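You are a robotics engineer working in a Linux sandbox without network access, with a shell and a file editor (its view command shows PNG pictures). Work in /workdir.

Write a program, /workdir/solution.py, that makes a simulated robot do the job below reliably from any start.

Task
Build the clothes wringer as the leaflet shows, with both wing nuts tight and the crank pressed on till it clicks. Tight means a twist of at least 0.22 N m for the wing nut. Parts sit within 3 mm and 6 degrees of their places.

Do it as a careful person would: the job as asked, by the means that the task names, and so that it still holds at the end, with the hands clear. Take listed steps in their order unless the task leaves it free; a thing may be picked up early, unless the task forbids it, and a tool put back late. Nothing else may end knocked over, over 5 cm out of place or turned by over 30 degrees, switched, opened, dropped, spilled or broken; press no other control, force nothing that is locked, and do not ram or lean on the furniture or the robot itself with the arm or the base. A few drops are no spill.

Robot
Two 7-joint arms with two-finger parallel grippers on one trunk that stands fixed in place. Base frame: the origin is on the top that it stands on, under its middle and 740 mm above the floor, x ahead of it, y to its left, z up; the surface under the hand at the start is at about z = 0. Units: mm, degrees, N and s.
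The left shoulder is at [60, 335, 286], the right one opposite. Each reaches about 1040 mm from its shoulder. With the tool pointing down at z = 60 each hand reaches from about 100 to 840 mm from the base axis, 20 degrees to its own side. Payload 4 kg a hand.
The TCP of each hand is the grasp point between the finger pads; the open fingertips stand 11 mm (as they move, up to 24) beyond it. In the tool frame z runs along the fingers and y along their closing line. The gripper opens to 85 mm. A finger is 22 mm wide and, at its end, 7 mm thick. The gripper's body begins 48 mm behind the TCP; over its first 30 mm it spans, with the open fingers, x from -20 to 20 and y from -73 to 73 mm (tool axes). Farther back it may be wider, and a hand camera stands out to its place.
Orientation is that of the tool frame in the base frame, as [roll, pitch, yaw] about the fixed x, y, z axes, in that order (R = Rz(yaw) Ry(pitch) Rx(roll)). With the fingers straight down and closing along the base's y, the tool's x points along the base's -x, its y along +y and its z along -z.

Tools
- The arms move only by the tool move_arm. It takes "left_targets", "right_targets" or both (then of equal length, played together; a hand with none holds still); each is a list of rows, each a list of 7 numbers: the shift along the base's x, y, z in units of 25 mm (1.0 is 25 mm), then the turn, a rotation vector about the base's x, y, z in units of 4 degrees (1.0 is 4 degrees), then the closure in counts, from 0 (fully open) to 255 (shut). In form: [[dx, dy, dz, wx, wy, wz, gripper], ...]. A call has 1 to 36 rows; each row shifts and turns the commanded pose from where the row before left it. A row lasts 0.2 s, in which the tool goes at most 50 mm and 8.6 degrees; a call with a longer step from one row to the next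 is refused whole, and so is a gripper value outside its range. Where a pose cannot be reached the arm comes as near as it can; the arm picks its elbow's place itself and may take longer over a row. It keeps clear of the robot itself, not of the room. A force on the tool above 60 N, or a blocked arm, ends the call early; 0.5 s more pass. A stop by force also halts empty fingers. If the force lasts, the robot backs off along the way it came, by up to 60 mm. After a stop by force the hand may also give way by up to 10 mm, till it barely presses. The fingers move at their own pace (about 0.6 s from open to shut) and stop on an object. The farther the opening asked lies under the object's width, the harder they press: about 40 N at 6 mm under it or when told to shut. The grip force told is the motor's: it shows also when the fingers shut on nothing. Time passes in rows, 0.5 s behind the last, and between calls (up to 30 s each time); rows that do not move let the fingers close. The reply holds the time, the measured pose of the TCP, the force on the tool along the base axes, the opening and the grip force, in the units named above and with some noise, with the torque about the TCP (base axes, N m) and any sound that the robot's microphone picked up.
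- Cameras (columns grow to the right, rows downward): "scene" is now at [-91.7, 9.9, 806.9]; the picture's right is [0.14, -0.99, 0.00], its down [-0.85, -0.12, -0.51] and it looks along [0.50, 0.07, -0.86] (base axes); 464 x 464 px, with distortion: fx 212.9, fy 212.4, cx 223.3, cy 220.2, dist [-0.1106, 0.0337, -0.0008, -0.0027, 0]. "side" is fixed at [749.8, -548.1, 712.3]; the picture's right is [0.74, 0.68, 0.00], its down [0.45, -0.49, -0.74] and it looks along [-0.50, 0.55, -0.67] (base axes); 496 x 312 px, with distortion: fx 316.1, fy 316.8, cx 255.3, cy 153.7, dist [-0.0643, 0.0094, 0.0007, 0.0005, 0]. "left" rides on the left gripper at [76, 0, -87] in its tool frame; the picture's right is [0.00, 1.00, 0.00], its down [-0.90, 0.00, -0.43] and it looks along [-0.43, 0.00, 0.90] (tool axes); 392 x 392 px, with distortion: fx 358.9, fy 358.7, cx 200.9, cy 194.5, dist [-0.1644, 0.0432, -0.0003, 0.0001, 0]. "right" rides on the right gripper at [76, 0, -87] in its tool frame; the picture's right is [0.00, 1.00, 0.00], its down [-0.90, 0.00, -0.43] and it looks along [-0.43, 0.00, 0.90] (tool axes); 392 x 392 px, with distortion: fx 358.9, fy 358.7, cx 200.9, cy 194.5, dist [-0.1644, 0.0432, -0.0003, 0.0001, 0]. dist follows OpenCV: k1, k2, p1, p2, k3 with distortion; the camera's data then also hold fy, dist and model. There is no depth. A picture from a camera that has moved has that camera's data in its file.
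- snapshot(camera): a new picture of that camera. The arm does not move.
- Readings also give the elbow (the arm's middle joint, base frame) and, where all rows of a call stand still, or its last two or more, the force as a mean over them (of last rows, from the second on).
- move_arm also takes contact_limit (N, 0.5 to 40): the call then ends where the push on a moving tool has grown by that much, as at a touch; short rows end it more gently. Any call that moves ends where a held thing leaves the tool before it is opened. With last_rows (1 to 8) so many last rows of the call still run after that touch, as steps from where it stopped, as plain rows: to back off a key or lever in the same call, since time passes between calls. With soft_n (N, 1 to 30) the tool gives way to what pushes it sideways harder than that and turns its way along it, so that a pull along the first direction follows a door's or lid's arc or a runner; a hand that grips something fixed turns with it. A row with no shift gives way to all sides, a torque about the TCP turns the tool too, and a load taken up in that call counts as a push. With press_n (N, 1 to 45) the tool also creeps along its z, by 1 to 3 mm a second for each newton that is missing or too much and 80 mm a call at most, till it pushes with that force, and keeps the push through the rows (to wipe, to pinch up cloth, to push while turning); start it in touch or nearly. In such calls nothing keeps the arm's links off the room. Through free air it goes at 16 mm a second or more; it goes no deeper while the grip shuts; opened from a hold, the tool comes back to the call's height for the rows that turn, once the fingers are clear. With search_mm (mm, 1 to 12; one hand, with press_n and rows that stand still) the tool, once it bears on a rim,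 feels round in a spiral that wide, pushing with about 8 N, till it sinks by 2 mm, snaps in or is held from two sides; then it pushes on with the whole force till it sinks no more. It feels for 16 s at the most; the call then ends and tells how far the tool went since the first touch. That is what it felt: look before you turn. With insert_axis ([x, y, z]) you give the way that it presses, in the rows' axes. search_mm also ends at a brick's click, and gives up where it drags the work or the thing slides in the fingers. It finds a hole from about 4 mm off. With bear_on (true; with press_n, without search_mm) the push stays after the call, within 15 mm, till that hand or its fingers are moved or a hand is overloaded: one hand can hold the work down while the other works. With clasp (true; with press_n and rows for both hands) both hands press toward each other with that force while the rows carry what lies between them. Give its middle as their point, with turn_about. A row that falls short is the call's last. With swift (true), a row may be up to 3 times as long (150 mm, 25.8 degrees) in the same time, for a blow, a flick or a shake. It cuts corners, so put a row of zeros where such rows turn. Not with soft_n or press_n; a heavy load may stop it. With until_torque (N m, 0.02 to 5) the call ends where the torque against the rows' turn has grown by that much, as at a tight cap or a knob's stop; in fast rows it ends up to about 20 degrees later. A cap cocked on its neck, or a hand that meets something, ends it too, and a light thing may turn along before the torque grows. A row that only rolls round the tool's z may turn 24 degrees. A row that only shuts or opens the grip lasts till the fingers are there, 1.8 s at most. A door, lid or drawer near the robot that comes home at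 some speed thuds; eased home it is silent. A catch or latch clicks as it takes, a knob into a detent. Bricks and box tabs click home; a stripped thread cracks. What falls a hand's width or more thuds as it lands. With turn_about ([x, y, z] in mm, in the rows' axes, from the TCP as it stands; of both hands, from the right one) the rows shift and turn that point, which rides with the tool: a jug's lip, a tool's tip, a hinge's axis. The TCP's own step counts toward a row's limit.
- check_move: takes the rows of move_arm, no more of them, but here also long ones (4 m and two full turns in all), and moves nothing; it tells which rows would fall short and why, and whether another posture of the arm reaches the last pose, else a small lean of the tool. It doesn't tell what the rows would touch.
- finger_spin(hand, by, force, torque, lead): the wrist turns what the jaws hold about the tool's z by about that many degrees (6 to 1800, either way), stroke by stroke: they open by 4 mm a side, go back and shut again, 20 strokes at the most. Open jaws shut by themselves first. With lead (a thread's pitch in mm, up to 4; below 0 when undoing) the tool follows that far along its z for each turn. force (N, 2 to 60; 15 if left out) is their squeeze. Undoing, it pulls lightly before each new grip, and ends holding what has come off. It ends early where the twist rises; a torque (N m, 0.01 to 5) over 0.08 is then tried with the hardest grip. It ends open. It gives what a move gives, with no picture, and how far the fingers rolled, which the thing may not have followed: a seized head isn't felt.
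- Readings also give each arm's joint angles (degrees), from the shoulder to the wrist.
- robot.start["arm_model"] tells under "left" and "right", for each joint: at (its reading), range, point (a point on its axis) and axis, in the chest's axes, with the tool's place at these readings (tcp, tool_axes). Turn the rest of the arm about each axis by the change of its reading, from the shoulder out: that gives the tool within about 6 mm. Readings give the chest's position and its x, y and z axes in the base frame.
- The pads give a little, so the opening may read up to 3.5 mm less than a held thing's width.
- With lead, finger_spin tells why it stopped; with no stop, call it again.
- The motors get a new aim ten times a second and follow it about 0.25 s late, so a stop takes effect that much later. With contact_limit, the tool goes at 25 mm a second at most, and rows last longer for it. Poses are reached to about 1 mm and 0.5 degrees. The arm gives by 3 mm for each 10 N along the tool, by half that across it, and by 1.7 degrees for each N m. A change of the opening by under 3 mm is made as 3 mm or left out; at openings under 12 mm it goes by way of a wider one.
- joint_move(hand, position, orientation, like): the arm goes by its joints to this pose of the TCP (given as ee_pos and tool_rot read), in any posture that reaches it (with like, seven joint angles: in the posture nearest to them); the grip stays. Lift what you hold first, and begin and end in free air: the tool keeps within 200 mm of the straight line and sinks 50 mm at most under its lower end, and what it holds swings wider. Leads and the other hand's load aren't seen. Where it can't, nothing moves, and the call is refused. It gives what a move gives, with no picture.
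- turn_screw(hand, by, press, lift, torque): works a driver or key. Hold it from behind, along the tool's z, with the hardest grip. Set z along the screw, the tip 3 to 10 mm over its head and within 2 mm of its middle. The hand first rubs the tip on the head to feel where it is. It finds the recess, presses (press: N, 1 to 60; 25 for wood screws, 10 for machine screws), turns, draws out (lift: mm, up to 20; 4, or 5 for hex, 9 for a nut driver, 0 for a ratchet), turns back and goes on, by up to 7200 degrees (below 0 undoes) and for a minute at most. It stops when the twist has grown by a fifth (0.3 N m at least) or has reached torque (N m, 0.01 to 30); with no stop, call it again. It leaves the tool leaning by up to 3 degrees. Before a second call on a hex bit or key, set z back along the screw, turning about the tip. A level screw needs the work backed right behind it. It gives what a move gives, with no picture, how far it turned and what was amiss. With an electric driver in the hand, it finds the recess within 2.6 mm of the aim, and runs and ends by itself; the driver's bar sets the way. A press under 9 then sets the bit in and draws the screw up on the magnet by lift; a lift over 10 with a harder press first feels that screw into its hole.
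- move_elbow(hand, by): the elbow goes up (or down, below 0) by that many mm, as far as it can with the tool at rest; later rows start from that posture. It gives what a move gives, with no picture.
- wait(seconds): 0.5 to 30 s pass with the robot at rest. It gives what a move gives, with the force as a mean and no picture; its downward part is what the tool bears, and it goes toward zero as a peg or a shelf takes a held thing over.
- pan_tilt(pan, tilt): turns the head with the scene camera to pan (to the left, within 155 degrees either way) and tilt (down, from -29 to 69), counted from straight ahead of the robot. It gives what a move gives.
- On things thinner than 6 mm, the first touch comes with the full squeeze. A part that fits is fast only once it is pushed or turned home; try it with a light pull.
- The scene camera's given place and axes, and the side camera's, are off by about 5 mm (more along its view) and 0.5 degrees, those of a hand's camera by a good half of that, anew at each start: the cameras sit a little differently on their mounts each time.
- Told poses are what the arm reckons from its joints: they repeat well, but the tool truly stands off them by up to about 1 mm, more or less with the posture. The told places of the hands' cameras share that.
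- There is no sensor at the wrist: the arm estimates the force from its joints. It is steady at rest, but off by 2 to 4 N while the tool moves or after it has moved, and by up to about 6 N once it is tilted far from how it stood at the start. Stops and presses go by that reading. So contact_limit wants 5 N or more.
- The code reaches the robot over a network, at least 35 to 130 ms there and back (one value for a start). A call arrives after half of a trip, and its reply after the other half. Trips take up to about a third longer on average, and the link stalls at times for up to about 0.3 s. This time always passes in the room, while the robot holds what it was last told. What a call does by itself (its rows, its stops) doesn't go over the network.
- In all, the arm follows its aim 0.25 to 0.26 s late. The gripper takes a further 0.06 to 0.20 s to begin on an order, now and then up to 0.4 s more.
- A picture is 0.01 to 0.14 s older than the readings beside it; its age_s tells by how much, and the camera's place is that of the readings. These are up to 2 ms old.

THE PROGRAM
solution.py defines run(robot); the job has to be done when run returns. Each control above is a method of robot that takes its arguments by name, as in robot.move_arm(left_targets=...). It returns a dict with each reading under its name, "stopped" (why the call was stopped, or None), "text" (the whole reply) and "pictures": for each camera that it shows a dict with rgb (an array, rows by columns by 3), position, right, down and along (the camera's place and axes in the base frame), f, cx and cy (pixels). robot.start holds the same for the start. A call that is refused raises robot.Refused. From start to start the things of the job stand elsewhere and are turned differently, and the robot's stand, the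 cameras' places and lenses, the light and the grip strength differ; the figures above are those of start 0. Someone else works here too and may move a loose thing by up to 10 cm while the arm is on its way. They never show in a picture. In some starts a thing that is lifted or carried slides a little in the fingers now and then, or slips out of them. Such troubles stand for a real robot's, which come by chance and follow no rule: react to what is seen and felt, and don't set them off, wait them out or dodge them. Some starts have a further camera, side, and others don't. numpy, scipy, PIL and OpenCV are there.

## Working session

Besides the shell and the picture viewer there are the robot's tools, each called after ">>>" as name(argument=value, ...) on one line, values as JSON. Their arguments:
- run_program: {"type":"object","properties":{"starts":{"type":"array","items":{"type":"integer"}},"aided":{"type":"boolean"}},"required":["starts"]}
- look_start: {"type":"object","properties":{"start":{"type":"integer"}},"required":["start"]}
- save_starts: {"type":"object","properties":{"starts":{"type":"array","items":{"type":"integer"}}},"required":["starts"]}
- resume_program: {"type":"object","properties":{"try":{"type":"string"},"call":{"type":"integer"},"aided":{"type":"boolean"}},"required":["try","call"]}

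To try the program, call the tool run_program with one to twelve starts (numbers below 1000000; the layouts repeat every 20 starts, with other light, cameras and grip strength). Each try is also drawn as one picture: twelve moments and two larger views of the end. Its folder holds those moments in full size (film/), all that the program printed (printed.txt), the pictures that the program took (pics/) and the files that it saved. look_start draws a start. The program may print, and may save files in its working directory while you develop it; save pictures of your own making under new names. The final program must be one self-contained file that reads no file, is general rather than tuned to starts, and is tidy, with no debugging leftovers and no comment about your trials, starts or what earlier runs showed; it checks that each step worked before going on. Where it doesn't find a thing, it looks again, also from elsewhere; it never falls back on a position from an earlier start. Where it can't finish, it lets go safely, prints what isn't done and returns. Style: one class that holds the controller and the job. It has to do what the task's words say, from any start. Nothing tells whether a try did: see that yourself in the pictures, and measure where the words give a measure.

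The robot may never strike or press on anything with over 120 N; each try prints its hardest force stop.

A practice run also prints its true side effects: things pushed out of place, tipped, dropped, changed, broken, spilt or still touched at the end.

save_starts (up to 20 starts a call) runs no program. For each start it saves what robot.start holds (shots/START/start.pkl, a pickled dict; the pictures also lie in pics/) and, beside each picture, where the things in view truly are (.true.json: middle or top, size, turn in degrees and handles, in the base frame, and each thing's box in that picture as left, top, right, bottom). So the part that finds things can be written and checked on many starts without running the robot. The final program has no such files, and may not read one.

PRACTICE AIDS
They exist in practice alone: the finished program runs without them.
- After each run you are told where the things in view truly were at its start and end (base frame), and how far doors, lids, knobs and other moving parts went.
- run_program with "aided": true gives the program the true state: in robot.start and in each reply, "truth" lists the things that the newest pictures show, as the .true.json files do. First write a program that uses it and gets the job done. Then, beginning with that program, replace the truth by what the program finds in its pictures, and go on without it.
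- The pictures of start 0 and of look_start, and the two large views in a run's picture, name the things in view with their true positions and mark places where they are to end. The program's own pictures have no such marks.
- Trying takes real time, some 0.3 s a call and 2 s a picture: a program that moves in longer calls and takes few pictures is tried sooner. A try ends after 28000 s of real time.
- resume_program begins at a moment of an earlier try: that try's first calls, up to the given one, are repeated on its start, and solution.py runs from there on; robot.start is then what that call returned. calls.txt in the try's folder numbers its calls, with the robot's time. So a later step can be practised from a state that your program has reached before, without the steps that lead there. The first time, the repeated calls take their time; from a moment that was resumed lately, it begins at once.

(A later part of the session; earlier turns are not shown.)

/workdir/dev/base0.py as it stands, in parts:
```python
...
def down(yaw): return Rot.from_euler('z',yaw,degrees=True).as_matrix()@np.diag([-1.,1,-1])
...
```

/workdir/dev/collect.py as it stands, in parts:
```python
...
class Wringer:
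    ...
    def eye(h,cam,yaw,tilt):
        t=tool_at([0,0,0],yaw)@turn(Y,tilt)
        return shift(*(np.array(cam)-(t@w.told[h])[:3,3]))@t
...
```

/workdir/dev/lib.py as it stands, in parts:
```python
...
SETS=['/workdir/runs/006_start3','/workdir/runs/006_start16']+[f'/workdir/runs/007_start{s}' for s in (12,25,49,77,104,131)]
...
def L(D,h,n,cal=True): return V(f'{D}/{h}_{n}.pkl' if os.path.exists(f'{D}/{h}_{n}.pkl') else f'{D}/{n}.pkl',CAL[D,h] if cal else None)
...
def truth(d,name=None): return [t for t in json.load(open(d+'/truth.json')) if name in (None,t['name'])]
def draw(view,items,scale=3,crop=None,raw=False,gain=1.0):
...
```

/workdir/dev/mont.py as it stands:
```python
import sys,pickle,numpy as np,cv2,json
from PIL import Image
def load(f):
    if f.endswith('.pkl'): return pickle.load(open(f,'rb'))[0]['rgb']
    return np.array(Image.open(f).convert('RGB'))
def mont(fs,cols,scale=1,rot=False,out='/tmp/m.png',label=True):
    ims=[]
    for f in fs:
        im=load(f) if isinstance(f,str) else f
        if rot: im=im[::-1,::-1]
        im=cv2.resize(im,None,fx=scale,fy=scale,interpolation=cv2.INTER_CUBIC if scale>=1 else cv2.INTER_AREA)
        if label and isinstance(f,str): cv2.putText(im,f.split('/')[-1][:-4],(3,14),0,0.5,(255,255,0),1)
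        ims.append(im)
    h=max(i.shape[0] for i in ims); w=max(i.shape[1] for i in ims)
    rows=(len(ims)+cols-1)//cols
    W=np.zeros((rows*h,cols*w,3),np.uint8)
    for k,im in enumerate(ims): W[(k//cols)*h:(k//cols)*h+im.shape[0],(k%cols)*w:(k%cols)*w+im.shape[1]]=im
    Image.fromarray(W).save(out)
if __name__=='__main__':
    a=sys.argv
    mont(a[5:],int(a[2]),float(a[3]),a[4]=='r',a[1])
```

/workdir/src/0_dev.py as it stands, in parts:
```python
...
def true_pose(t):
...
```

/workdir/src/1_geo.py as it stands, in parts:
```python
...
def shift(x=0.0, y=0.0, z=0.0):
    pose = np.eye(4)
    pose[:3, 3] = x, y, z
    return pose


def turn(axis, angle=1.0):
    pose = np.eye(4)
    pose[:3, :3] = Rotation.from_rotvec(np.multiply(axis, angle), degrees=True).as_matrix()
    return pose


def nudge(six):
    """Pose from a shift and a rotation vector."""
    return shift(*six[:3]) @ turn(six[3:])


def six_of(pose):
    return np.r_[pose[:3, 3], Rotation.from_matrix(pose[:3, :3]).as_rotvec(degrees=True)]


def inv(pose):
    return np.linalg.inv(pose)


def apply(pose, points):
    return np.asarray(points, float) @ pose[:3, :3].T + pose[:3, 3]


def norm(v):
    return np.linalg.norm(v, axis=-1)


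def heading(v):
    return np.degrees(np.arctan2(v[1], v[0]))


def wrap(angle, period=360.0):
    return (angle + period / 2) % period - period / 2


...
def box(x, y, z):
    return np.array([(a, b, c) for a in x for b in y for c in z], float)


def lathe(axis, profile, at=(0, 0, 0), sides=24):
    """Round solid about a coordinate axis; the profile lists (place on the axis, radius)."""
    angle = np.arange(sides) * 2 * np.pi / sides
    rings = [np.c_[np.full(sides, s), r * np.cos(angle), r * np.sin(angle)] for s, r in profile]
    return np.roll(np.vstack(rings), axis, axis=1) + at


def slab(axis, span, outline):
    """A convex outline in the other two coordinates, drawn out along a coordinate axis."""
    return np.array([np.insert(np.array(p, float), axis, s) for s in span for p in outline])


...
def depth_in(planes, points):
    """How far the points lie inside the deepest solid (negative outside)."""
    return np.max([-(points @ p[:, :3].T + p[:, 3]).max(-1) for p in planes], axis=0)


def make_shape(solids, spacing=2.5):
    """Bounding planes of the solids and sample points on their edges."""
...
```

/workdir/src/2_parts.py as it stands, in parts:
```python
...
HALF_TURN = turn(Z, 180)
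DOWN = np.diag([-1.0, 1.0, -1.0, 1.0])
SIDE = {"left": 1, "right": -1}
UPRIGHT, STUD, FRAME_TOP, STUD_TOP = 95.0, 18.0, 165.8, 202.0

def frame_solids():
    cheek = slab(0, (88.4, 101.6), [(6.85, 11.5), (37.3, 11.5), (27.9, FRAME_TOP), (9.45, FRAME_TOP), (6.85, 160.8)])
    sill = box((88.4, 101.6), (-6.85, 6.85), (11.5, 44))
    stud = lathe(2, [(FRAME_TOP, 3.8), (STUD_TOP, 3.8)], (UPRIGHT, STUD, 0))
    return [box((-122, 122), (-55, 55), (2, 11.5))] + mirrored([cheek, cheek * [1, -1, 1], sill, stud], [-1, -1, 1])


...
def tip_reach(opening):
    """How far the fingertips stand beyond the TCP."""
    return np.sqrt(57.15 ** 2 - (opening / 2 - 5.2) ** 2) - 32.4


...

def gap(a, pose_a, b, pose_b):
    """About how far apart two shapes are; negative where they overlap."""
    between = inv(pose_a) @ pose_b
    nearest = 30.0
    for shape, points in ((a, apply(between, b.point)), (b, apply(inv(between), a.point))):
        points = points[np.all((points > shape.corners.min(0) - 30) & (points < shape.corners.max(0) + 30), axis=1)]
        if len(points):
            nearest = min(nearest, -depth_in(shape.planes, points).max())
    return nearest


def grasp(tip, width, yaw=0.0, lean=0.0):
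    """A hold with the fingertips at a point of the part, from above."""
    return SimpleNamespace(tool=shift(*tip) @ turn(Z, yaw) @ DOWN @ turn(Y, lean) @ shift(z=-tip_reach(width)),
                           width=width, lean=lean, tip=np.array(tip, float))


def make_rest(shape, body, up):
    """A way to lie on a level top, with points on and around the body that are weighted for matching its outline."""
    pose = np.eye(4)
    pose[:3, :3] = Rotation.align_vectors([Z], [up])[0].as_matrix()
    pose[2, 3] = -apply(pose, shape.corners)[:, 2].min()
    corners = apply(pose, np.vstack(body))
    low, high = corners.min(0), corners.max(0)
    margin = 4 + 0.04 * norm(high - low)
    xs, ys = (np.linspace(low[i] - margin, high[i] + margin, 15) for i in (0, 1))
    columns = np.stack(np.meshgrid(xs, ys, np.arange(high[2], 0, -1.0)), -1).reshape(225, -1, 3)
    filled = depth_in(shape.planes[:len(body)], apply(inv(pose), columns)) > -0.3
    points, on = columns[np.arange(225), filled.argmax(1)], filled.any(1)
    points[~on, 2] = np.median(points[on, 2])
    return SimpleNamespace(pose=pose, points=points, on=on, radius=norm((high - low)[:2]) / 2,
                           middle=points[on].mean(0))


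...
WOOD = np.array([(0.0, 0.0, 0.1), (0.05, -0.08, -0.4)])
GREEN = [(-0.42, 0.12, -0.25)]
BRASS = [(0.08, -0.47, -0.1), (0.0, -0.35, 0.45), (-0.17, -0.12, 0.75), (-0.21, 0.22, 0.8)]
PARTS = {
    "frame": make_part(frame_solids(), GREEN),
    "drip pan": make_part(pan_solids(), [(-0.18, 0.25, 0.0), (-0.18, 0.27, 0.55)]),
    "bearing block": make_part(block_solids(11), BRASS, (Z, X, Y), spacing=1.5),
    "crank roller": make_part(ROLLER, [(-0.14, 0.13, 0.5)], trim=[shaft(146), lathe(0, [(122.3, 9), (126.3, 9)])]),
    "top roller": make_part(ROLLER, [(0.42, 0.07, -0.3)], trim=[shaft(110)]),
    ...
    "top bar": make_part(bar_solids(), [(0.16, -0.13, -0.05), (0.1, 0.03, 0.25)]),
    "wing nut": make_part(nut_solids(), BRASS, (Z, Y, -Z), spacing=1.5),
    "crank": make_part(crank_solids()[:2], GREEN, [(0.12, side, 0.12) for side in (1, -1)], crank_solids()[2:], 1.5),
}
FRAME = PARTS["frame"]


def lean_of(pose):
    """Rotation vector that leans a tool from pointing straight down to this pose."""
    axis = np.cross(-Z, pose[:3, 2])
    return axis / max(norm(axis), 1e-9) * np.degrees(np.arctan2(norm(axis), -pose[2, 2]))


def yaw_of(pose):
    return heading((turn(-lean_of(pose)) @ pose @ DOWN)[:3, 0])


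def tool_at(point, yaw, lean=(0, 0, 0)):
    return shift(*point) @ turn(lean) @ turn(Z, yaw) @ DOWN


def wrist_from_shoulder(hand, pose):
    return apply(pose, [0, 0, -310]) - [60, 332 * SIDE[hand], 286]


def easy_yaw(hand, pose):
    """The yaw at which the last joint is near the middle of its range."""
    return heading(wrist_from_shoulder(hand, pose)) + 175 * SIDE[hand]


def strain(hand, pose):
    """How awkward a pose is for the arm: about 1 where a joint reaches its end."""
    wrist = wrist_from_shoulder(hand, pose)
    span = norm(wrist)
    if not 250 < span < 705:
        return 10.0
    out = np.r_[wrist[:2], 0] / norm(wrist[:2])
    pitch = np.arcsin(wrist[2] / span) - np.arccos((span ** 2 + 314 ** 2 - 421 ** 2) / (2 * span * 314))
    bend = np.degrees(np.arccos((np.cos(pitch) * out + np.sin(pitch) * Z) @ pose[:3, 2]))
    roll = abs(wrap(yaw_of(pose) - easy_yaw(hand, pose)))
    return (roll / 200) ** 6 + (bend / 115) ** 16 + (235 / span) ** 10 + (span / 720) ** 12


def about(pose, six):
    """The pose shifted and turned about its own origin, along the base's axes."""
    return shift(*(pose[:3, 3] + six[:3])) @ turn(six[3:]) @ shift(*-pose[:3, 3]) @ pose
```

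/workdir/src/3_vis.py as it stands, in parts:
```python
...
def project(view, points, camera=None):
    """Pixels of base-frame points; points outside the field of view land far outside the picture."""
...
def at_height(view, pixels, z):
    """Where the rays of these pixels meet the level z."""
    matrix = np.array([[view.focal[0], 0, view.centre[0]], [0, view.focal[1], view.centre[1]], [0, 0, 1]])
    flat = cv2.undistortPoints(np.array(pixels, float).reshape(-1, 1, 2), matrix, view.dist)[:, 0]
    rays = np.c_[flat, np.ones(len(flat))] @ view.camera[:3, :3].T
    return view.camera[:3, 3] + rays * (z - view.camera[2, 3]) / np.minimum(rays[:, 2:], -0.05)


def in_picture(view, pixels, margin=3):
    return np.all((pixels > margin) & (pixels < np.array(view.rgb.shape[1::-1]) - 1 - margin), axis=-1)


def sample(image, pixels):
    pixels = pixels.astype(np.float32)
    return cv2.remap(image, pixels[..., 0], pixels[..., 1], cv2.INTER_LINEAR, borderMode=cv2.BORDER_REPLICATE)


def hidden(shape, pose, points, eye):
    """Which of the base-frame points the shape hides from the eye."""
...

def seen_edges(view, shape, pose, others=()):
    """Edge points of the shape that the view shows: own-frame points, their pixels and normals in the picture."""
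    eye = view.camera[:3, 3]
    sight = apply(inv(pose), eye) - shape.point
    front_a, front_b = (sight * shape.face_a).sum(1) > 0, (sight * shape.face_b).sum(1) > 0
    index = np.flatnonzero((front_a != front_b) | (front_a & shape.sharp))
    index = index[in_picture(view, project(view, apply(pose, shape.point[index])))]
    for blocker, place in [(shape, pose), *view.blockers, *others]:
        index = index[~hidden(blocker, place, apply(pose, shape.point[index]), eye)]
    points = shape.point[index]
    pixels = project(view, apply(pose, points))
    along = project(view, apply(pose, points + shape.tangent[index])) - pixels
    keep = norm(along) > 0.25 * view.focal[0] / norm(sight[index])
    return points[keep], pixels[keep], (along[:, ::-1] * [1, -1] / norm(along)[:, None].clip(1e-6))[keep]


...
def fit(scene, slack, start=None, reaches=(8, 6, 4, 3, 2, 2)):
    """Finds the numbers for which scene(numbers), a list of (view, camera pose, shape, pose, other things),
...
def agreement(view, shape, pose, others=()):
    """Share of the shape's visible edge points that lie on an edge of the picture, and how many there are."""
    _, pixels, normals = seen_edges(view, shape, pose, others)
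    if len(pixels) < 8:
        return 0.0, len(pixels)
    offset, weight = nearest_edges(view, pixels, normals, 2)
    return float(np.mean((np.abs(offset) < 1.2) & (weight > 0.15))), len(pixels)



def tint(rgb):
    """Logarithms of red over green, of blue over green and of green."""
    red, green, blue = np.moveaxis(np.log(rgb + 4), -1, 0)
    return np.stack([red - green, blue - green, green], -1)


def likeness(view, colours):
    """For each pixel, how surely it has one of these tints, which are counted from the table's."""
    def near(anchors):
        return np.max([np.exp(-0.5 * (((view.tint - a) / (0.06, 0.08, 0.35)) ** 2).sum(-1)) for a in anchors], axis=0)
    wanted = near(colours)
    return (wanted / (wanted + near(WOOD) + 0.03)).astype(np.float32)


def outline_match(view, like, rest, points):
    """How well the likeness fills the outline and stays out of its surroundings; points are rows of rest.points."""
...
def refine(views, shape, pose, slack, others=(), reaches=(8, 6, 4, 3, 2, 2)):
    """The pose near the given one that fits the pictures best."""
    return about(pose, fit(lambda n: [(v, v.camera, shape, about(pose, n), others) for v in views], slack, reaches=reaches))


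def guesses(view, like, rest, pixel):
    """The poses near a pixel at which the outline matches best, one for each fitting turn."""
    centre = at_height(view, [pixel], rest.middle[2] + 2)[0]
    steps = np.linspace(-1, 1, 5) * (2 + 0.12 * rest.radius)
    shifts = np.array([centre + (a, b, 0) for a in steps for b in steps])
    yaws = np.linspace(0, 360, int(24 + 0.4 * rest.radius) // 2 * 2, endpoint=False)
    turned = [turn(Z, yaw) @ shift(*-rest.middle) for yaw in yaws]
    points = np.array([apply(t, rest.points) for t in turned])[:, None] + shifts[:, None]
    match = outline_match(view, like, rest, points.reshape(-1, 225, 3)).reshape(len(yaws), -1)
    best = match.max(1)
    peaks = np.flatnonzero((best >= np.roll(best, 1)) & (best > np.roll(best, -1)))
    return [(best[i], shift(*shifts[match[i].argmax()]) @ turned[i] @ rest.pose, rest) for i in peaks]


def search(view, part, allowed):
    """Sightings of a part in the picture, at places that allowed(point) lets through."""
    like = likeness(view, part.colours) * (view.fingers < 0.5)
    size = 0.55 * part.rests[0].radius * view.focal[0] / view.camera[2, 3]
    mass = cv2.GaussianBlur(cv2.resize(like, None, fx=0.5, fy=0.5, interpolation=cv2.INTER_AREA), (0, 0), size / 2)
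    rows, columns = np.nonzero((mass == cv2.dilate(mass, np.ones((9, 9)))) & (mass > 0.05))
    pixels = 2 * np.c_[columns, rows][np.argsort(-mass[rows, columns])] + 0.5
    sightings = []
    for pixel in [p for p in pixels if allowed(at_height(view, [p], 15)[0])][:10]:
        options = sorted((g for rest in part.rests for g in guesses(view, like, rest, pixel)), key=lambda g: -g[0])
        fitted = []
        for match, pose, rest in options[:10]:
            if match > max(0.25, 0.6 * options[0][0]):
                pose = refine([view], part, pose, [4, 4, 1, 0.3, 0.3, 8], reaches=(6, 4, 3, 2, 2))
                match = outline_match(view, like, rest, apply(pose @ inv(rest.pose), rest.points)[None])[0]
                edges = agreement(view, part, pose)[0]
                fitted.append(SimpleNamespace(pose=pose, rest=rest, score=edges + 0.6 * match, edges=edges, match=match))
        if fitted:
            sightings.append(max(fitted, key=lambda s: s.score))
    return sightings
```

View /tmp/a.png

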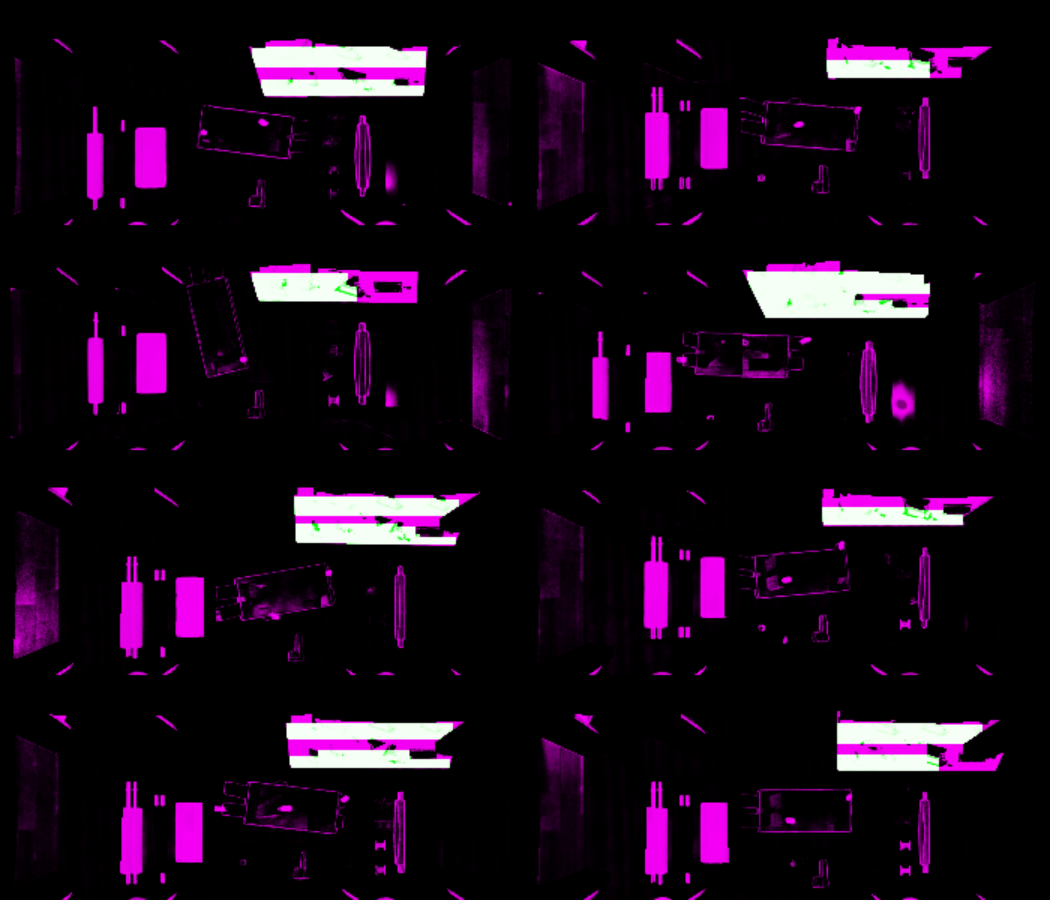

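```bash
cd /workdir; cp -r src src_old; python3 - <<'EOF'
import re
p='/workdir/src/2_parts.py'; s=open(p).read()
a=s.index('def grasp('); b=s.index('def make_rest(')
s=s[:a]+s[b:]
s=s.replace('''def gap(a, pose_a, b, pose_b):
    """About how far apart two shapes are; negative where they overlap."""
    between = inv(pose_a) @ pose_b
''','''def gap(a, pose_a, b, pose_b):
    """About how far apart two shapes are, up to 30; negative where they overlap."""
    between = inv(pose_a) @ pose_b
''')
s=s.replace('BRASS, (Z, Y, -Z), spacing=1.5)','BRASS, (Z, Y), spacing=1.5)')
s=s.replace('[(0.12, side, 0.12) for side in (1, -1)]','[(0.09, side, 0.055) for side in (1, -1)]')
s=s.replace('''FRAME = PARTS["frame"]
''','''FRAME = PARTS["frame"]
STUD = make_shape([lathe(2, [(0, 3.8), (20, 3.8)])], 1.0)
LEAFLET = make_shape([slab(1, (-215, 215), [(-5, 0), (192, 0), (134, 268)])], 10)
ROBOT = [(make_shape([box((-30, 45), (-30, 30), (0, 800))], 10), shift()),
         *[(make_shape([lathe(2, [(0, 48), (300, 48)], sides=12)], 10), shift(60, y)) for y in (335, -335)],
         (make_shape([box((-300, 900), (-900, 900), (-100, 3))], 200), shift())]


# ---------------------------------------------------------------- the steps of the leaflet

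def make_holds(width, yaws, depth, offsets=(0,), leans=(10, 20, 0, -10, -20), squeeze=8, lying=shift()):
    """Tool poses in a part's own frame, with the fingertips at a depth and at an offset toward the camera.
    A positive lean makes the camera look more steeply down. The first offset and lean are the best."""
    return [SimpleNamespace(
        tool=lying @ turn(Z, yaw) @ shift(-offset, 0, depth) @ DOWN @ turn(Y, lean) @ shift(z=-tip_reach(width)),
        width=width, squeeze=squeeze, cost=abs(offset - offsets[0]) / 150 + abs(lean - leans[0]) / 100)
        for yaw, offset, lean in product(yaws, offsets, leans)]


def make_step(name, seat, holds, catch, turns=(shift(), HALF_TURN), lifts=(0,), axis=Z, guide=None):
    """A part, its seat in the frame, and the turns it may have there. It goes in along the axis, and the fit
    gets close at the distance catch. lifts are heights from which it may slide home by itself, and guide is
    a (shape, place in the frame) to aim by."""
    return SimpleNamespace(name=name, part=PARTS[name], seat=seat, holds=holds, catch=catch, turns=turns,
                           lifts=lifts, axis=axis, guide=guide)


ENDS, SIDES = (0, 180), (90, 270)
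AXLE = shift(z=72.4)
NUT_SEAT, NUT_THREAD, PITCH = 182.0, 8.0, 1.25
ROLLER_HOLDS = make_holds(40, ENDS, -9, (20, 12, 4, -4, -12, -20, -28))
NUT_HOLDS = make_holds(40, SIDES, 5, leans=(0, 10, -10, 20, -20))
CRANK_HOLDS = [hold for side in (90, -90)
               for hold in make_holds(24, [180], -3, [-5], (-34, -30, -38), lying=turn(X, side))]
TIPPING_HOLDS = {"wing nut": make_holds(40, SIDES, 14.5, leans=(45, -45)),
                 "bearing block": make_holds(26, ENDS + SIDES, 0, leans=(45, -45)),
                 "pressure block": make_holds(26, ENDS + SIDES, 0, leans=(45, -45))}
STEPS = [
    make_step("drip pan", shift(z=15), make_holds(57.5, ENDS, 10, range(12, -33, -4), squeeze=3), 7),
    *[make_step("bearing block", shift(x, 0, 56), make_holds(26, SIDES, 2, (0, 4, -4)), 121, lifts=range(24, 90, 4))
      for x in (UPRIGHT, -UPRIGHT)],
    make_step("crank roller", AXLE, ROLLER_HOLDS, 17, [shift()]),
    make_step("top roller", shift(z=112.3), ROLLER_HOLDS, 59),
    *[make_step("pressure block", shift(x, 0, 131.5), make_holds(26, SIDES, 5, (0, 4, -4)), 49)
      for x in (UPRIGHT, -UPRIGHT)],
    make_step("leaf spring", shift(z=145.5), make_holds(26, ENDS, 5, (10, 0, -10)), 21),
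    make_step("top bar", shift(z=166), make_holds(58, ENDS, 5, (15, 5), (20, 10, 0, -10)), 36),
    *[make_step("wing nut", shift(*stud, NUT_SEAT + NUT_THREAD), NUT_HOLDS, 12, [turn(Z, a) for a in range(0, 360, 20)],
                guide=(STUD, shift(*stud, NUT_SEAT)))
      for stud in ((UPRIGHT, STUD_Y), (-UPRIGHT, -STUD_Y))],
    make_step("crank", AXLE @ shift(126.3), CRANK_HOLDS, 20, [turn(X, 90), turn(X, -90)], axis=X,
              guide=(PARTS["crank roller"], AXLE)),
]
POKES = [(0, 0), (1, 0), (-1, 0), (0, 1), (0, -1), (2, 0), (-2, 0), (1.2, 1.2), (-1.2, -1.2), (1.2, -1.2),
         (-1.2, 1.2), (0, 2), (0, -2)]


# ---------------------------------------------------------------- the arms' reach
''')
s=s.replace('UPRIGHT, STUD, FRAME_TOP','UPRIGHT, STUD_Y, FRAME_TOP').replace('(UPRIGHT, STUD, 0)','(UPRIGHT, STUD_Y, 0)')
s=s.replace('''# ---------------------------------------------------------------- the arms' reach


def''','''# ---------------------------------------------------------------- the arms' reach

def''')
s=s.replace('''def wrist_from_shoulder''','''def overhead(point, yaw):
    """The tool pose at which the hand's camera is at the point and looks straight down."""
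    return tool_at(point, yaw) @ turn(Y, 25) @ shift(-76, 0, 87)


def wrist_from_shoulder''')
a=s.index('def about(')
about=s[a:]; s=s[:a].rstrip()+'\n'
open(p,'w').write(s)
p='/workdir/src/1_geo.py'; s=open(p).read()
s=s.replace('def six_of(',about.rstrip()+'\n\n\ndef six_of(')
s=s.replace('''def wrap(angle''','''def level(pose):
    """The pose with its z axis upright."""
    return shift(*pose[:3, 3]) @ turn(Z, heading(pose[:3, 0]))


def wrap(angle''')
open(p,'w').write(s)
p='/workdir/src/3_vis.py'; s=open(p).read()
s=s.replace('\n\n\n\ndef tint','\n\n\ndef tint')
a=s.index('def search(')
s=s[:a]+'''def search(view, name, others):
    """Sightings of a part that lies loose and wholly in view; others are the things that are known to be there."""
    part = PARTS[name]
    like = likeness(view, part.colours) * (view.fingers < 0.5)
    size = 0.55 * part.rests[0].radius * view.focal[0] / view.camera[2, 3]
    mass = cv2.GaussianBlur(cv2.resize(like, None, fx=0.5, fy=0.5, interpolation=cv2.INTER_AREA), (0, 0), size / 2)
    rows, columns = np.nonzero((mass == cv2.dilate(mass, np.ones((9, 9)))) & (mass > 0.05))
    pixels = 2 * np.c_[columns, rows][np.argsort(-mass[rows, columns])] + 0.5
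    sightings = []
    for pixel in pixels[in_sight(view, at_height(view, pixels, 20), others)][:10] if len(pixels) else ():
        options = sorted((g for rest in part.rests for g in guesses(view, like, rest, pixel)), key=lambda g: -g[0])
        for match, pose, rest in options[:10]:
            if match > max(0.25, 0.6 * options[0][0]):
                pose = refine([view], part, pose, [4, 4, 1, 0.3, 0.3, 8], reaches=(6, 4, 3, 2, 2))
                points = apply(pose @ inv(rest.pose), rest.points)
                score = agreement(view, part, pose, others) + 0.6 * outline_match(view, like, rest, points[None])[0]
                if in_sight(view, points[rest.on], others).mean() > 0.85:
                    sightings.append(SimpleNamespace(
                        name=name, part=part, pose=pose, rest=rest, middle=points[rest.on].mean(0),
                        score=score + 0.1 * (len(part.rests) > 1 and pose[2, 2] > 0.9)))
    return sorted(sightings, key=lambda sighting: -sighting.score)


def find_leaflet(views):
    """The leaflet's stand as a list of one obstacle: a wide pale face whose foot is turned to the robot."""
    grid = np.stack(np.meshgrid(np.arange(100, 700, 4.0), np.arange(-700, 700, 4.0), 0, indexing="ij"), -1)[:, :, 0]
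    pale = np.zeros(grid.shape[:2], np.float32)
    for view in views:
        pixels = project(view, grid)
        pale = np.maximum(pale, sample(likeness(view, PAPER) * (view.fingers < 0.5), pixels) * in_picture(view, pixels))
    band = cv2.blur(pale, (105, 5))
    rise = band[5:] - band[:-5]
    row, column = np.unravel_index(rise.argmax(), rise.shape)
    return [(LEAFLET, shift(*grid[row + 2, column]))] if rise.max() > 0.4 else []


def in_hand(view, part, held):
    """The part's pose in the tool's frame, near the given one: it can slide and turn between the pads."""
    def moved(six):
        return shift(z=12) @ nudge(six) @ shift(z=-12) @ held
    return moved(fit(lambda six: [(view, view.camera, part, view.tool @ moved(six), ())], [3, 0.4, 2, 0.5, 3, 0.7],
                     reaches=(14, 10, 8, 6, 4, 3, 2, 2)))


def colour_share(view, part, pose, others):
    """How much of the part's top, as far as it would show at this pose, has the part's colour."""
    rest = max(part.rests, key=lambda rest: rest.pose[2, :3] @ pose[2, :3])
    points = apply(pose @ inv(rest.pose), rest.points[rest.on])
    points = points[in_sight(view, points, others)]
    return sample(likeness(view, part.colours), project(view, points[None])).mean() if len(points) else 0.0
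'''
s=s.replace('''def seen_edges(''','''def in_sight(view, points, others):
    """Which of the points are in the picture and hidden neither by the fingers nor by the other things."""
    seen = in_picture(view, project(view, points))
    for shape, pose in [*view.blockers, *others]:
        seen[seen] = ~hidden(shape, pose, points[seen], view.camera[:3, 3])
    return seen


def seen_edges(''')
s=s.replace('''    index = index[in_picture(view, project(view, apply(pose, shape.point[index])))]
    for blocker, place in [(shape, pose), *view.blockers, *others]:
        index = index[~hidden(blocker, place, apply(pose, shape.point[index]), eye)]
''','''    index = index[in_sight(view, apply(pose, shape.point[index]), [(shape, pose), *others])]
''').replace('''    eye = view.camera[:3, 3]
    sight = apply(inv(pose), eye) - shape.point''','''    sight = apply(inv(pose), view.camera[:3, 3]) - shape.point''')
s=s.replace('''    """Share of the shape's visible edge points that lie on an edge of the picture, and how many there are."""''','''    """Share of the shape's visible edge points that lie on an edge of the picture."""''').replace('return 0.0, len(pixels)','return 0.0').replace('(weight > 0.15))), len(pixels)','(weight > 0.15)))')
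open(p,'w').write(s)
p='/workdir/src/2_parts.py'; s=open(p).read()
s=s.replace('GREEN = [','PAPER = [(-0.14, 0.2, 0.25), (-0.14, 0.2, -0.2)]\nGREEN = [')
open(p,'w').write(s)
EOF
cat > /tmp/t1.py <<'EOF'
exec(open('/workdir/dev/lib.py').read())
for D in SETS:
    vs=[L(D,h,n) for h in SIDE for n in ('s0','s1')]
    t0=time.time(); lf=find_leaflet(vs)
    print(lf[0][1][:3,3]+[96,0,0],truth(D,'wringer leaflet')[0]['centre'], [(s.pose[:3,3].round(),round(heading(s.pose[:3,0])),round(s.score,2)) for v in vs for s in search(v,'frame',lf+ROBOT)[:1]],truth(D,'wringer frame')[0]['centre'],time.time()-t0)
EOF
python3 /tmp/t1.py
```

```text
[ 536. -220.    0.] [535.0, -220.0, 133.0] [(array([344.,  43.,  -0.]), 83, np.float64(1.4))] [343.0, 42.0, 101.0] 0.2619194984436035
[ 584. -256.    0.] [585.0, -320.0, 133.0] [(array([361., -63.,   1.]), -94, np.float64(1.4))] [361.0, -64.0, 101.0] 0.2418985366821289
[ 588. -200.    0.] [589.0, -205.0, 133.0] [(array([423., 119.,  -0.]), -167, np.float64(1.34))] [424.0, 120.0, 101.0] 0.22000718116760254
[ 544. -156.    0.] [545.0, -155.0, 133.0] [(array([351., 105.,  -0.]), -92, np.float64(0.97))] [349.0, 118.0, 101.0] 0.2455887794494629
[ 540. -308.    0.] [541.0, -304.0, 133.0] [(array([320., -61.,   0.]), -80, np.float64(1.4))] [319.0, -60.0, 101.0] 0.23925256729125977
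[ 588. -264.    0.] [590.0, -308.0, 133.0] [(array([368., -40.,   1.]), 95, np.float64(1.33))] [368.0, -40.0, 101.0] 0.2382032871246338
[ 544. -288.    0.] [545.0, -289.0, 133.0] [(array([343., -81.,   0.]), 84, np.float64(1.31))] [343.0, -82.0, 101.0] 0.234757661819458
[ 536. -348.    0.] [538.0, -347.0, 133.0] [(array([335., -49.,   1.]), -89, np.float64(1.41))] [336.0, -50.0, 101.0] 0.2394545078277588
```

```bash
cd /workdir; python3 - <<'EOF'
p='/workdir/src/3_vis.py'; s=open(p).read()
a=s.index("    pale = np.zeros(grid"); b=s.index("    row, column = np.unravel")
s=s[:a]+'''    pale = np.full(grid.shape[:2], np.nan, np.float32)
    for view in views:
        pixels = project(view, grid)
        seen = in_picture(view, pixels) & (sample(view.fingers, pixels) < 0.5)
        pale[seen] = np.fmax(pale, sample(likeness(view, PAPER), pixels))[seen]
    band = cv2.blur(np.nan_to_num(pale, nan=0.4), (105, 5))
    rise = band[5:] - 0.7 * band[:-5]
'''+s[b:].replace('rise.max() > 0.4','rise.max() > 0.5')
open(p,'w').write(s)
EOF
cat >> /tmp/t1.py <<'EOF'
D=SETS[3]; v=L(D,'left','s1')
for s in search(v,'frame',ROBOT): print(s.pose[:3,3],heading(s.pose[:3,0]),s.score)
like=likeness(v,FRAME.colours)
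cv2.imwrite('/tmp/a.png',np.hstack([draw(v,[(FRAME,s.pose)],2)[...,::-1],cv2.resize((np.dstack([like]*3)*255).astype(np.uint8),None,fx=2,fy=2)[::-1,::-1]]))
EOF
python3 /tmp/t1.py
```

```text
[ 536. -220.    0.] [535.0, -220.0, 133.0] [(array([344.,  43.,  -0.]), 83, np.float64(1.4))] [343.0, 42.0, 101.0] 0.2657449245452881
[ 584. -316.    0.] [585.0, -320.0, 133.0] [(array([361., -63.,   1.]), -94, np.float64(1.4))] [361.0, -64.0, 101.0] 0.2650899887084961
[ 588. -200.    0.] [589.0, -205.0, 133.0] [(array([423., 119.,  -0.]), -167, np.float64(1.34))] [424.0, 120.0, 101.0] 0.25046610832214355
[ 544. -156.    0.] [545.0, -155.0, 133.0] [(array([351., 105.,  -0.]), -92, np.float64(0.97))] [349.0, 118.0, 101.0] 0.2632310390472412
[ 540. -308.    0.] [541.0, -304.0, 133.0] [(array([320., -61.,   0.]), -80, np.float64(1.4))] [319.0, -60.0, 101.0] 0.2621016502380371
[ 588. -304.    0.] [590.0, -308.0, 133.0] [(array([368., -40.,   1.]), 95, np.float64(1.33))] [368.0, -40.0, 101.0] 0.25963401794433594
[ 544. -288.    0.] [545.0, -289.0, 133.0] [(array([343., -81.,   0.]), 84, np.float64(1.31))] [343.0, -82.0, 101.0] 0.2603466510772705
[ 536. -348.    0.] [538.0, -347.0, 133.0] [(array([335., -49.,   1.]), -89, np.float64(1.41))] [336.0, -50.0, 101.0] 0.2671687602996826
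[350.51 104.54  -0.47] -91.65931325711111 0.9699235814628003
[350.51 104.54  -0.47] 88.34073320177306 0.9699235494513547
```

View /tmp/a.png

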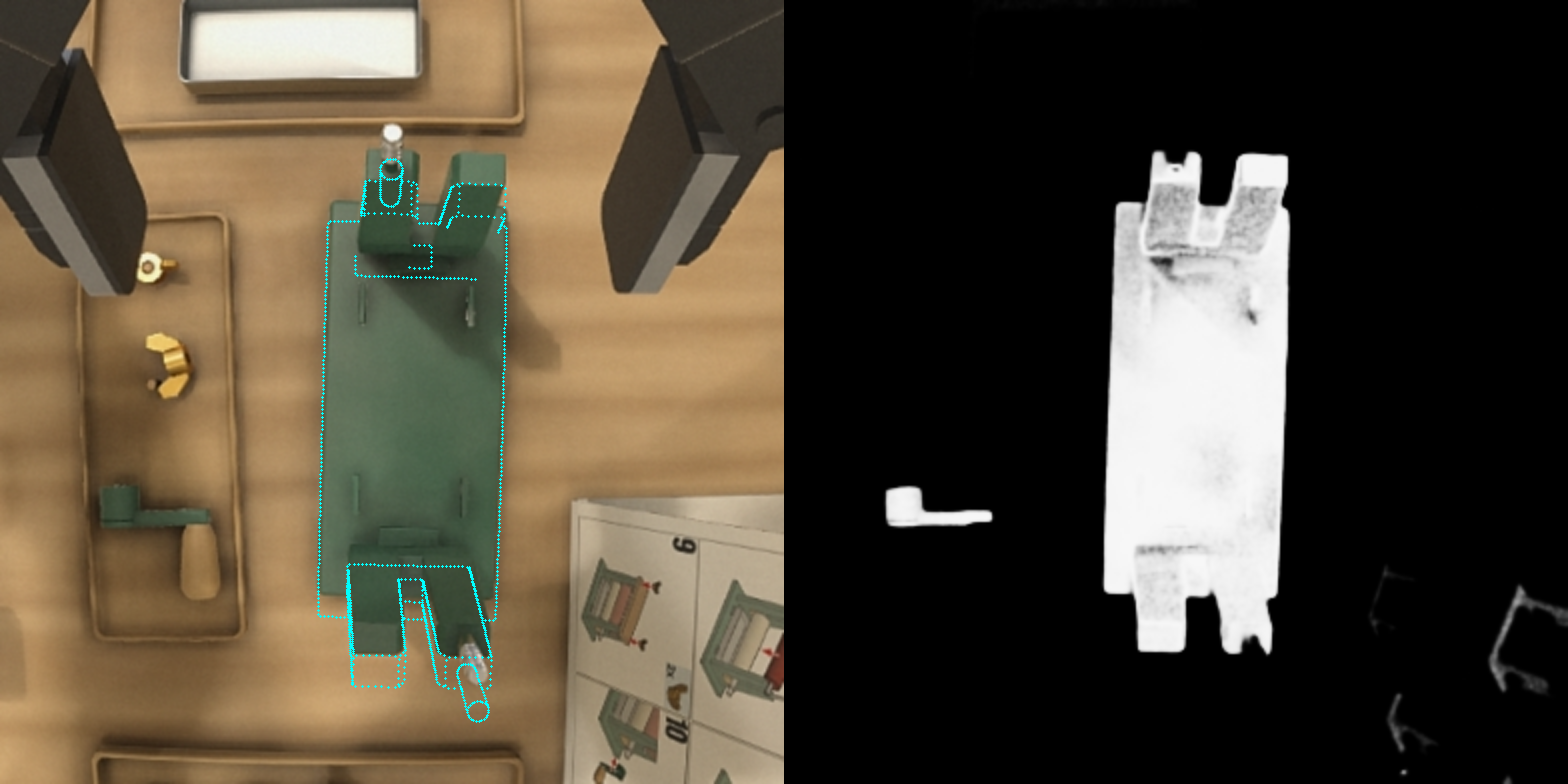

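```bash
cd /workdir; python3 - <<'EOF'
p='/workdir/src/2_parts.py'; s=open(p).read()
a=s.index("    xs, ys = (np.linspace"); b=s.index("    return SimpleNamespace(pose=pose, points")
s=s[:a]+'''    lattice = np.arange(OUTLINE_POINTS)[:, None] * [1, 144, 0] / OUTLINE_POINTS % 1
    spots = (low - margin + lattice * (high - low + 2 * margin)) * [1, 1, 0]
    columns = spots[:, None] + np.arange(high[2], 0, -1.0)[:, None] * Z
    filled = depth_in(shape.planes[:len(body)], apply(inv(pose), columns)) > -0.3
    points, on = columns[np.arange(OUTLINE_POINTS), filled.argmax(1)], filled.any(1)
    points[~on, 2] = np.median(points[on, 2])
'''+s[b:]
s=s.replace('UPRIGHT, STUD_Y, FRAME_TOP, STUD_TOP = 95.0, 18.0, 165.8, 202.0\n','UPRIGHT, STUD_Y, FRAME_TOP, STUD_TOP = 95.0, 18.0, 165.8, 202.0\nOUTLINE_POINTS = 233\n')
open(p,'w').write(s)
p='/workdir/src/3_vis.py'; s=open(p).read()
s=s.replace('points.reshape(-1, 225, 3)','points.reshape(-1, OUTLINE_POINTS, 3)')
s=s.replace('''    steps = np.linspace(-1, 1, 5) * (2 + 0.12 * rest.radius)
''','''    steps = np.linspace(-1, 1, 5 if rest.radius < 60 else 9) * (2 + 0.15 * rest.radius)
''')
s=s.replace("for match, pose, rest in options[:10]:","for match, pose, rest in options[:4 * len(part.rests)]:")
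open(p,'w').write(s)
EOF
cat > dev/t_find.py <<'EOF'
exec(open('/workdir/dev/lib.py').read())
R={}
for D in SETS:
    t0=time.time(); T=truth(D)
    vs=[L(D,h,n) for h in SIDE for n in ('s0','s1')]
    others=find_leaflet(vs)+ROBOT
    for name,part in PARTS.items():
        tr=[t for t in T if t['name'].replace('wringer ','')==name]
        for t in tr: t['best']=None
        for v in vs:
            for s in search(v,name,others):
                d=[norm((true_pose(t)-s.pose)[:2,3]) for t in tr]; t=tr[int(np.argmin(d))]; P=true_pose(t)
                ang=min(norm(six_of(inv(P@S)@s.pose)[3:]) for S in ([np.eye(4)] if 'crank' in name else [np.eye(4),HALF_TURN]))
                good=min(d)<(5 if name!='crank' else 12) and ang<15
                if t['tilt']==90 and name=='wing nut': good=min(d)<14 and s.rest is part.rests[1]
                kind='good' if good else 'wrong' if min(d)<30 else 'false'
                R.setdefault((name,kind),[]).append(s.score)
                if kind!='false' and (t['best'] is None or s.score>t['best'][0]): t['best']=(round(s.score,2),kind,round(min(d),1),round(ang))
                if kind=='false' and s.score>0.95: print('  ',v.name[14:],name,kind,s.pose[:3,3],round(s.score,2),round(min(d),1),round(ang))
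        for t in tr:
            if not t['best'] or t['best'][1]!='good': print('MISSED',D,t['name'],t['centre'],t['best'])
            else: R.setdefault((name,'best'),[]).append(t['best'][0])
        if name=='frame': others=others+[(FRAME,true_pose(tr[0]))]
    print(D,time.time()-t0)
for k in sorted(R): print(k,len(R[k]),np.percentile(R[k],[0,50,100]))
EOF
python3 dev/t_find.py
```

```text
MISSED /workdir/runs/006_start3 drip pan [280.0, 293.0, 15.0] None
/workdir/runs/006_start3 10.261100053787231
MISSED /workdir/runs/006_start16 drip pan [330.0, 193.0, 15.0] None
   006_start16/right_s0.pkl wing nut false [ 231.17 -310.35    2.04] 0.96 320.5 110
   006_start16/right_s0.pkl wing nut false [ 231.16 -310.35    2.04] 0.96 320.5 110
   006_start16/right_s1.pkl wing nut false [ 298.53 -304.19    1.97] 0.98 337.0 112
   006_start16/right_s1.pkl wing nut false [ 298.53 -304.19    1.97] 0.97 337.0 112
   006_start16/right_s1.pkl wing nut false [ 236.1  -304.59    1.99] 0.96 316.1 109
   006_start16/right_s1.pkl wing nut false [ 236.11 -304.59    1.99] 0.96 316.1 109
/workdir/runs/006_start16 12.500889301300049
MISSED /workdir/runs/007_start12 drip pan [330.0, 293.0, 15.0] None
   007_start12/right_s0.pkl wing nut false [ 234.94 -202.61    1.97] 0.95 278.1 96
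   007_start12/right_s0.pkl wing nut false [ 234.95 -202.62    1.97] 0.95 278.1 96
   007_start12/right_s1.pkl wing nut false [ 234.62 -202.68    1.93] 1.01 278.2 95
   007_start12/right_s1.pkl wing nut false [ 234.63 -202.68    1.93] 1.0 278.2 95
/workdir/runs/007_start12 11.86068344116211
MISSED /workdir/runs/007_start25 drip pan [280.0, 343.0, 15.0] None
MISSED /workdir/runs/007_start25 pressure block [346.0, -172.0, 18.0] (np.float64(1.19), 'wrong', np.float64(0.9), 90)
/workdir/runs/007_start25 11.492865324020386
MISSED /workdir/runs/007_start49 drip pan [280.0, 193.0, 15.0] None
   007_start49/left_s1.pkl bearing block false [182.16  63.66  14.63] 0.96 368.7 93
   007_start49/right_s0.pkl wing nut false [ 245.57 -304.23    2.03] 1.0 266.1 97
   007_start49/right_s0.pkl wing nut false [ 183.39 -301.88    2.01] 0.99 246.7 97
   007_start49/right_s0.pkl wing nut false [ 183.41 -301.88    2.  ] 0.99 246.7 97
   007_start49/right_s0.pkl wing nut false [ 245.64 -304.23    2.03] 0.97 266.2 97
   007_start49/right_s1.pkl wing nut false [ 185.65 -308.95    2.  ] 1.01 254.0 103
   007_start49/right_s1.pkl wing nut false [ 185.65 -308.94    2.  ] 1.01 254.0 103
   007_start49/right_s1.pkl wing nut false [ 249.5  -307.47    1.98] 1.01 270.7 103
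   007_start49/right_s1.pkl wing nut false [ 249.49 -307.48    1.98] 1.01 270.7 103
/workdir/runs/007_start49 12.203707933425903
MISSED /workdir/runs/007_start77 drip pan [330.0, 193.0, 15.0] None
   007_start77/right_s0.pkl wing nut false [ 303.17 -316.66    2.03] 1.01 318.2 94
   007_start77/right_s0.pkl wing nut false [ 303.35 -316.58    2.04] 0.97 318.2 94
/workdir/runs/007_start77 13.201569557189941
MISSED /workdir/runs/007_start104 drip pan [280.0, 193.0, 15.0] None
   007_start104/right_s1.pkl bearing block false [226.92 -34.97  14.63] 0.99 270.9 101
   007_start104/right_s1.pkl bearing block false [226.92 -34.97  14.63] 0.98 270.9 102
   007_start104/right_s1.pkl bearing block false [226.33 -34.12  14.84] 0.96 271.8 96
   007_start104/right_s0.pkl wing nut false [ 244.6  -304.23    2.04] 1.04 272.3 90
   007_start104/right_s0.pkl wing nut false [ 244.6  -304.23    2.04] 1.04 272.3 90
   007_start104/right_s1.pkl wing nut false [ 248.05 -306.83    2.01] 0.98 275.4 90
   007_start104/right_s1.pkl wing nut false [ 248.05 -306.85    2.01] 0.98 275.4 90
/workdir/runs/007_start104 12.159907817840576
MISSED /workdir/runs/007_start131 drip pan [280.0, 193.0, 15.0] None
   007_start131/right_s0.pkl wing nut false [ 248.04 -304.08    1.96] 1.01 275.1 94
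/workdir/runs/007_start131 11.85732126235962
('bearing block', 'best') 16 [1.27 1.4  1.55]
('bearing block', 'false') 1010 [0.14 0.49 0.99]
('bearing block', 'good') 56 [1.22 1.36 1.55]
('bearing block', 'wrong') 258 [0.54 0.89 1.26]
('crank', 'best') 8 [1.25 1.27 1.34]
('crank', 'false') 99 [0.19 0.34 0.57]
('crank', 'good') 14 [1.15 1.25 1.34]
('crank', 'wrong') 27 [0.5  0.63 0.79]
('crank roller', 'best') 8 [1.31 1.33 1.41]
('crank roller', 'false') 22 [0.54 0.63 0.74]
('crank roller', 'good') 8 [1.31 1.33 1.41]
('crank roller', 'wrong') 8 [1.16 1.21 1.28]
('frame', 'best') 8 [1.28 1.35 1.41]
('frame', 'good') 16 [1.28 1.35 1.41]
('frame', 'wrong') 2 [0.52 0.52 0.52]
('leaf spring', 'best') 8 [1.45 1.48 1.51]
('leaf spring', 'false') 12 [0.43 0.45 0.48]
('leaf spring', 'good') 20 [1.44 1.48 1.51]
('pressure block', 'best') 15 [1.26 1.36 1.41]
('pressure block', 'false') 708 [0.15 0.32 0.91]
('pressure block', 'good') 60 [1.08 1.32 1.41]
('pressure block', 'wrong') 298 [0.56 0.88 1.19]
('top bar', 'best') 8 [1.14 1.37 1.39]
('top bar', 'good') 16 [1.14 1.37 1.39]
('top roller', 'best') 8 [1.31 1.38 1.44]
('top roller', 'good') 20 [1.   1.37 1.44]
('top roller', 'wrong') 6 [0.91 0.92 1.06]
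('wing nut', 'best') 16 [1.12 1.32 1.45]
('wing nut', 'false') 592 [0.2  0.58 1.04]
('wing nut', 'good') 44 [0.54 1.3  1.45]
('wing nut', 'wrong') 142 [0.55 0.89 1.12]
```

```bash
cd /workdir; python3 - <<'EOF'
p='/workdir/src/2_parts.py'; s=open(p).read()
s=s.replace("(-100, 3))], 200)","(-100, 0))], 200)")
open(p,'w').write(s)
p='/workdir/src/3_vis.py'; s=open(p).read()
s=s.replace('''        options = sorted((g for rest in part.rests for g in guesses(view, like, rest, pixel)), key=lambda g: -g[0])
        for match, pose, rest in options[:4 * len(part.rests)]:
            if match > max(0.25, 0.6 * options[0][0]):
''','''        options = [guess for rest in part.rests for guess in guesses(view, like, rest, pixel)]
        for match, pose, rest in options:
            if match > max(0.25, *(0.6 * option[0] for option in options)):
''')
s=s.replace('''    return [(best[i], shift(*shifts[match[i].argmax()]) @ turned[i] @ rest.pose, rest) for i in peaks]''','''    return [(best[i], shift(*shifts[match[i].argmax()]) @ turned[i] @ rest.pose, rest)
            for i in peaks[np.argsort(-best[peaks])][:5]]''')
open(p,'w').write(s)
EOF
sed -i 's/s.score>0.95/s.score>1.05/' dev/t_find.py; python3 dev/t_find.py
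```

```text
/workdir/runs/006_start3 9.900291919708252
/workdir/runs/006_start16 11.767459154129028
/workdir/runs/007_start12 10.253720045089722
MISSED /workdir/runs/007_start25 pressure block [346.0, -172.0, 18.0] (np.float64(1.21), 'wrong', np.float64(0.9), 90)
/workdir/runs/007_start25 11.356141805648804
/workdir/runs/007_start49 12.514158487319946
/workdir/runs/007_start77 14.372244119644165
/workdir/runs/007_start104 13.146947622299194
/workdir/runs/007_start131 12.834999561309814
('bearing block', 'best') 16 [1.26 1.35 1.46]
('bearing block', 'false') 1059 [0.18 0.49 0.97]
('bearing block', 'good') 56 [1.19 1.32 1.46]
('bearing block', 'wrong') 272 [0.55 0.89 1.22]
('crank', 'best') 8 [1.25 1.28 1.35]
('crank', 'false') 115 [0.19 0.33 0.57]
('crank', 'good') 14 [1.14 1.25 1.35]
('crank', 'wrong') 27 [0.5  0.63 0.79]
('crank roller', 'best') 8 [1.31 1.33 1.41]
('crank roller', 'false') 22 [0.54 0.63 0.74]
('crank roller', 'good') 8 [1.31 1.33 1.41]
('crank roller', 'wrong') 8 [1.16 1.21 1.28]
('drip pan', 'best') 8 [1.04 1.13 1.28]
('drip pan', 'false') 43 [0.31 0.63 0.93]
('drip pan', 'good') 16 [1.04 1.13 1.28]
('drip pan', 'wrong') 4 [0.97 1.   1.04]
('frame', 'best') 8 [1.28 1.35 1.41]
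('frame', 'good') 16 [1.28 1.35 1.41]
('frame', 'wrong') 2 [0.52 0.52 0.52]
('leaf spring', 'best') 8 [1.45 1.48 1.51]
('leaf spring', 'false') 12 [0.41 0.44 0.47]
('leaf spring', 'good') 20 [1.44 1.48 1.51]
('pressure block', 'best') 15 [1.19 1.34 1.39]
('pressure block', 'false') 758 [0.16 0.33 0.76]
('pressure block', 'good') 60 [1.1  1.31 1.39]
('pressure block', 'wrong') 309 [0.59 0.9  1.21]
('top bar', 'best') 8 [1.09 1.37 1.39]
('top bar', 'good') 16 [1.09 1.37 1.39]
('top roller', 'best') 8 [1.31 1.38 1.44]
('top roller', 'good') 20 [1.   1.37 1.44]
('top roller', 'wrong') 6 [0.91 0.92 1.06]
('wing nut', 'best') 16 [1.12 1.31 1.4 ]
('wing nut', 'false') 579 [0.2  0.58 1.03]
('wing nut', 'good') 45 [0.46 1.29 1.4 ]
('wing nut', 'wrong') 113 [0.54 0.9  1.1 ]
```

```bash
cd /workdir; cat > /tmp/t1.py <<'EOF'
exec(open('/workdir/dev/lib.py').read())
ims=[]
part=PARTS['drip pan']
for D in SETS[:6]:
    v=L(D,'left','drip-pan0'); P=true_pose(truth(D,'drip pan')[0])
    Q=refine([v],part,P,[3,3,.5,.1,.1,2],reaches=(4,3,2,2))
    print(six_of(inv(P)@Q),agreement(v,part,Q),[ (round(s.score,2),six_of(inv(P)@s.pose)[:3]) for s in search(v,'drip pan',ROBOT)[:2]])
    im=draw(v,[(part,Q)],3,crop=760); ims.append(im[:,210:550,::-1])
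cv2.imwrite('/tmp/a.png',np.hstack(ims[:5]))
EOF
python3 /tmp/t1.py
```

```text
[ 0.74 -0.09  0.08  0.    0.    0.05] 0.8154761904761905 [(np.float64(1.02), array([-8.46,  2.12, -2.25])), (np.float64(1.02), array([-8.46,  2.12, -2.25]))]
[ 0.73 -0.27  0.01  0.   -0.   -0.02] 0.9464285714285714 [(np.float64(1.29), array([ 5.32, -0.67, -2.73])), (np.float64(1.29), array([ 5.32, -0.67, -2.73]))]
[-0.16 -0.84  0.02  0.   -0.    0.05] 0.9434523809523809 [(np.float64(1.19), array([ 6.07, -0.4 , -2.4 ])), (np.float64(1.19), array([ 6.07, -0.4 , -2.4 ]))]
[ 1.39  0.23  0.11 -0.    0.   -0.07] 0.9077380952380952 [(np.float64(1.18), array([-3.85,  0.32, -1.9 ])), (np.float64(1.18), array([-3.85,  0.32, -1.9 ]))]
[-0.4  -1.34  0.18 -0.    0.   -0.37] 0.7053571428571429 [(np.float64(1.01), array([ 5.92, -0.7 , -2.44])), (np.float64(1.01), array([ 5.92, -0.7 , -2.44]))]
[ 1.15 -0.6   0.03  0.   -0.   -0.44] 0.875 [(np.float64(1.09), array([ 7.34, -0.68, -1.85])), (np.float64(1.09), array([ 7.34, -0.68, -1.85]))]
```

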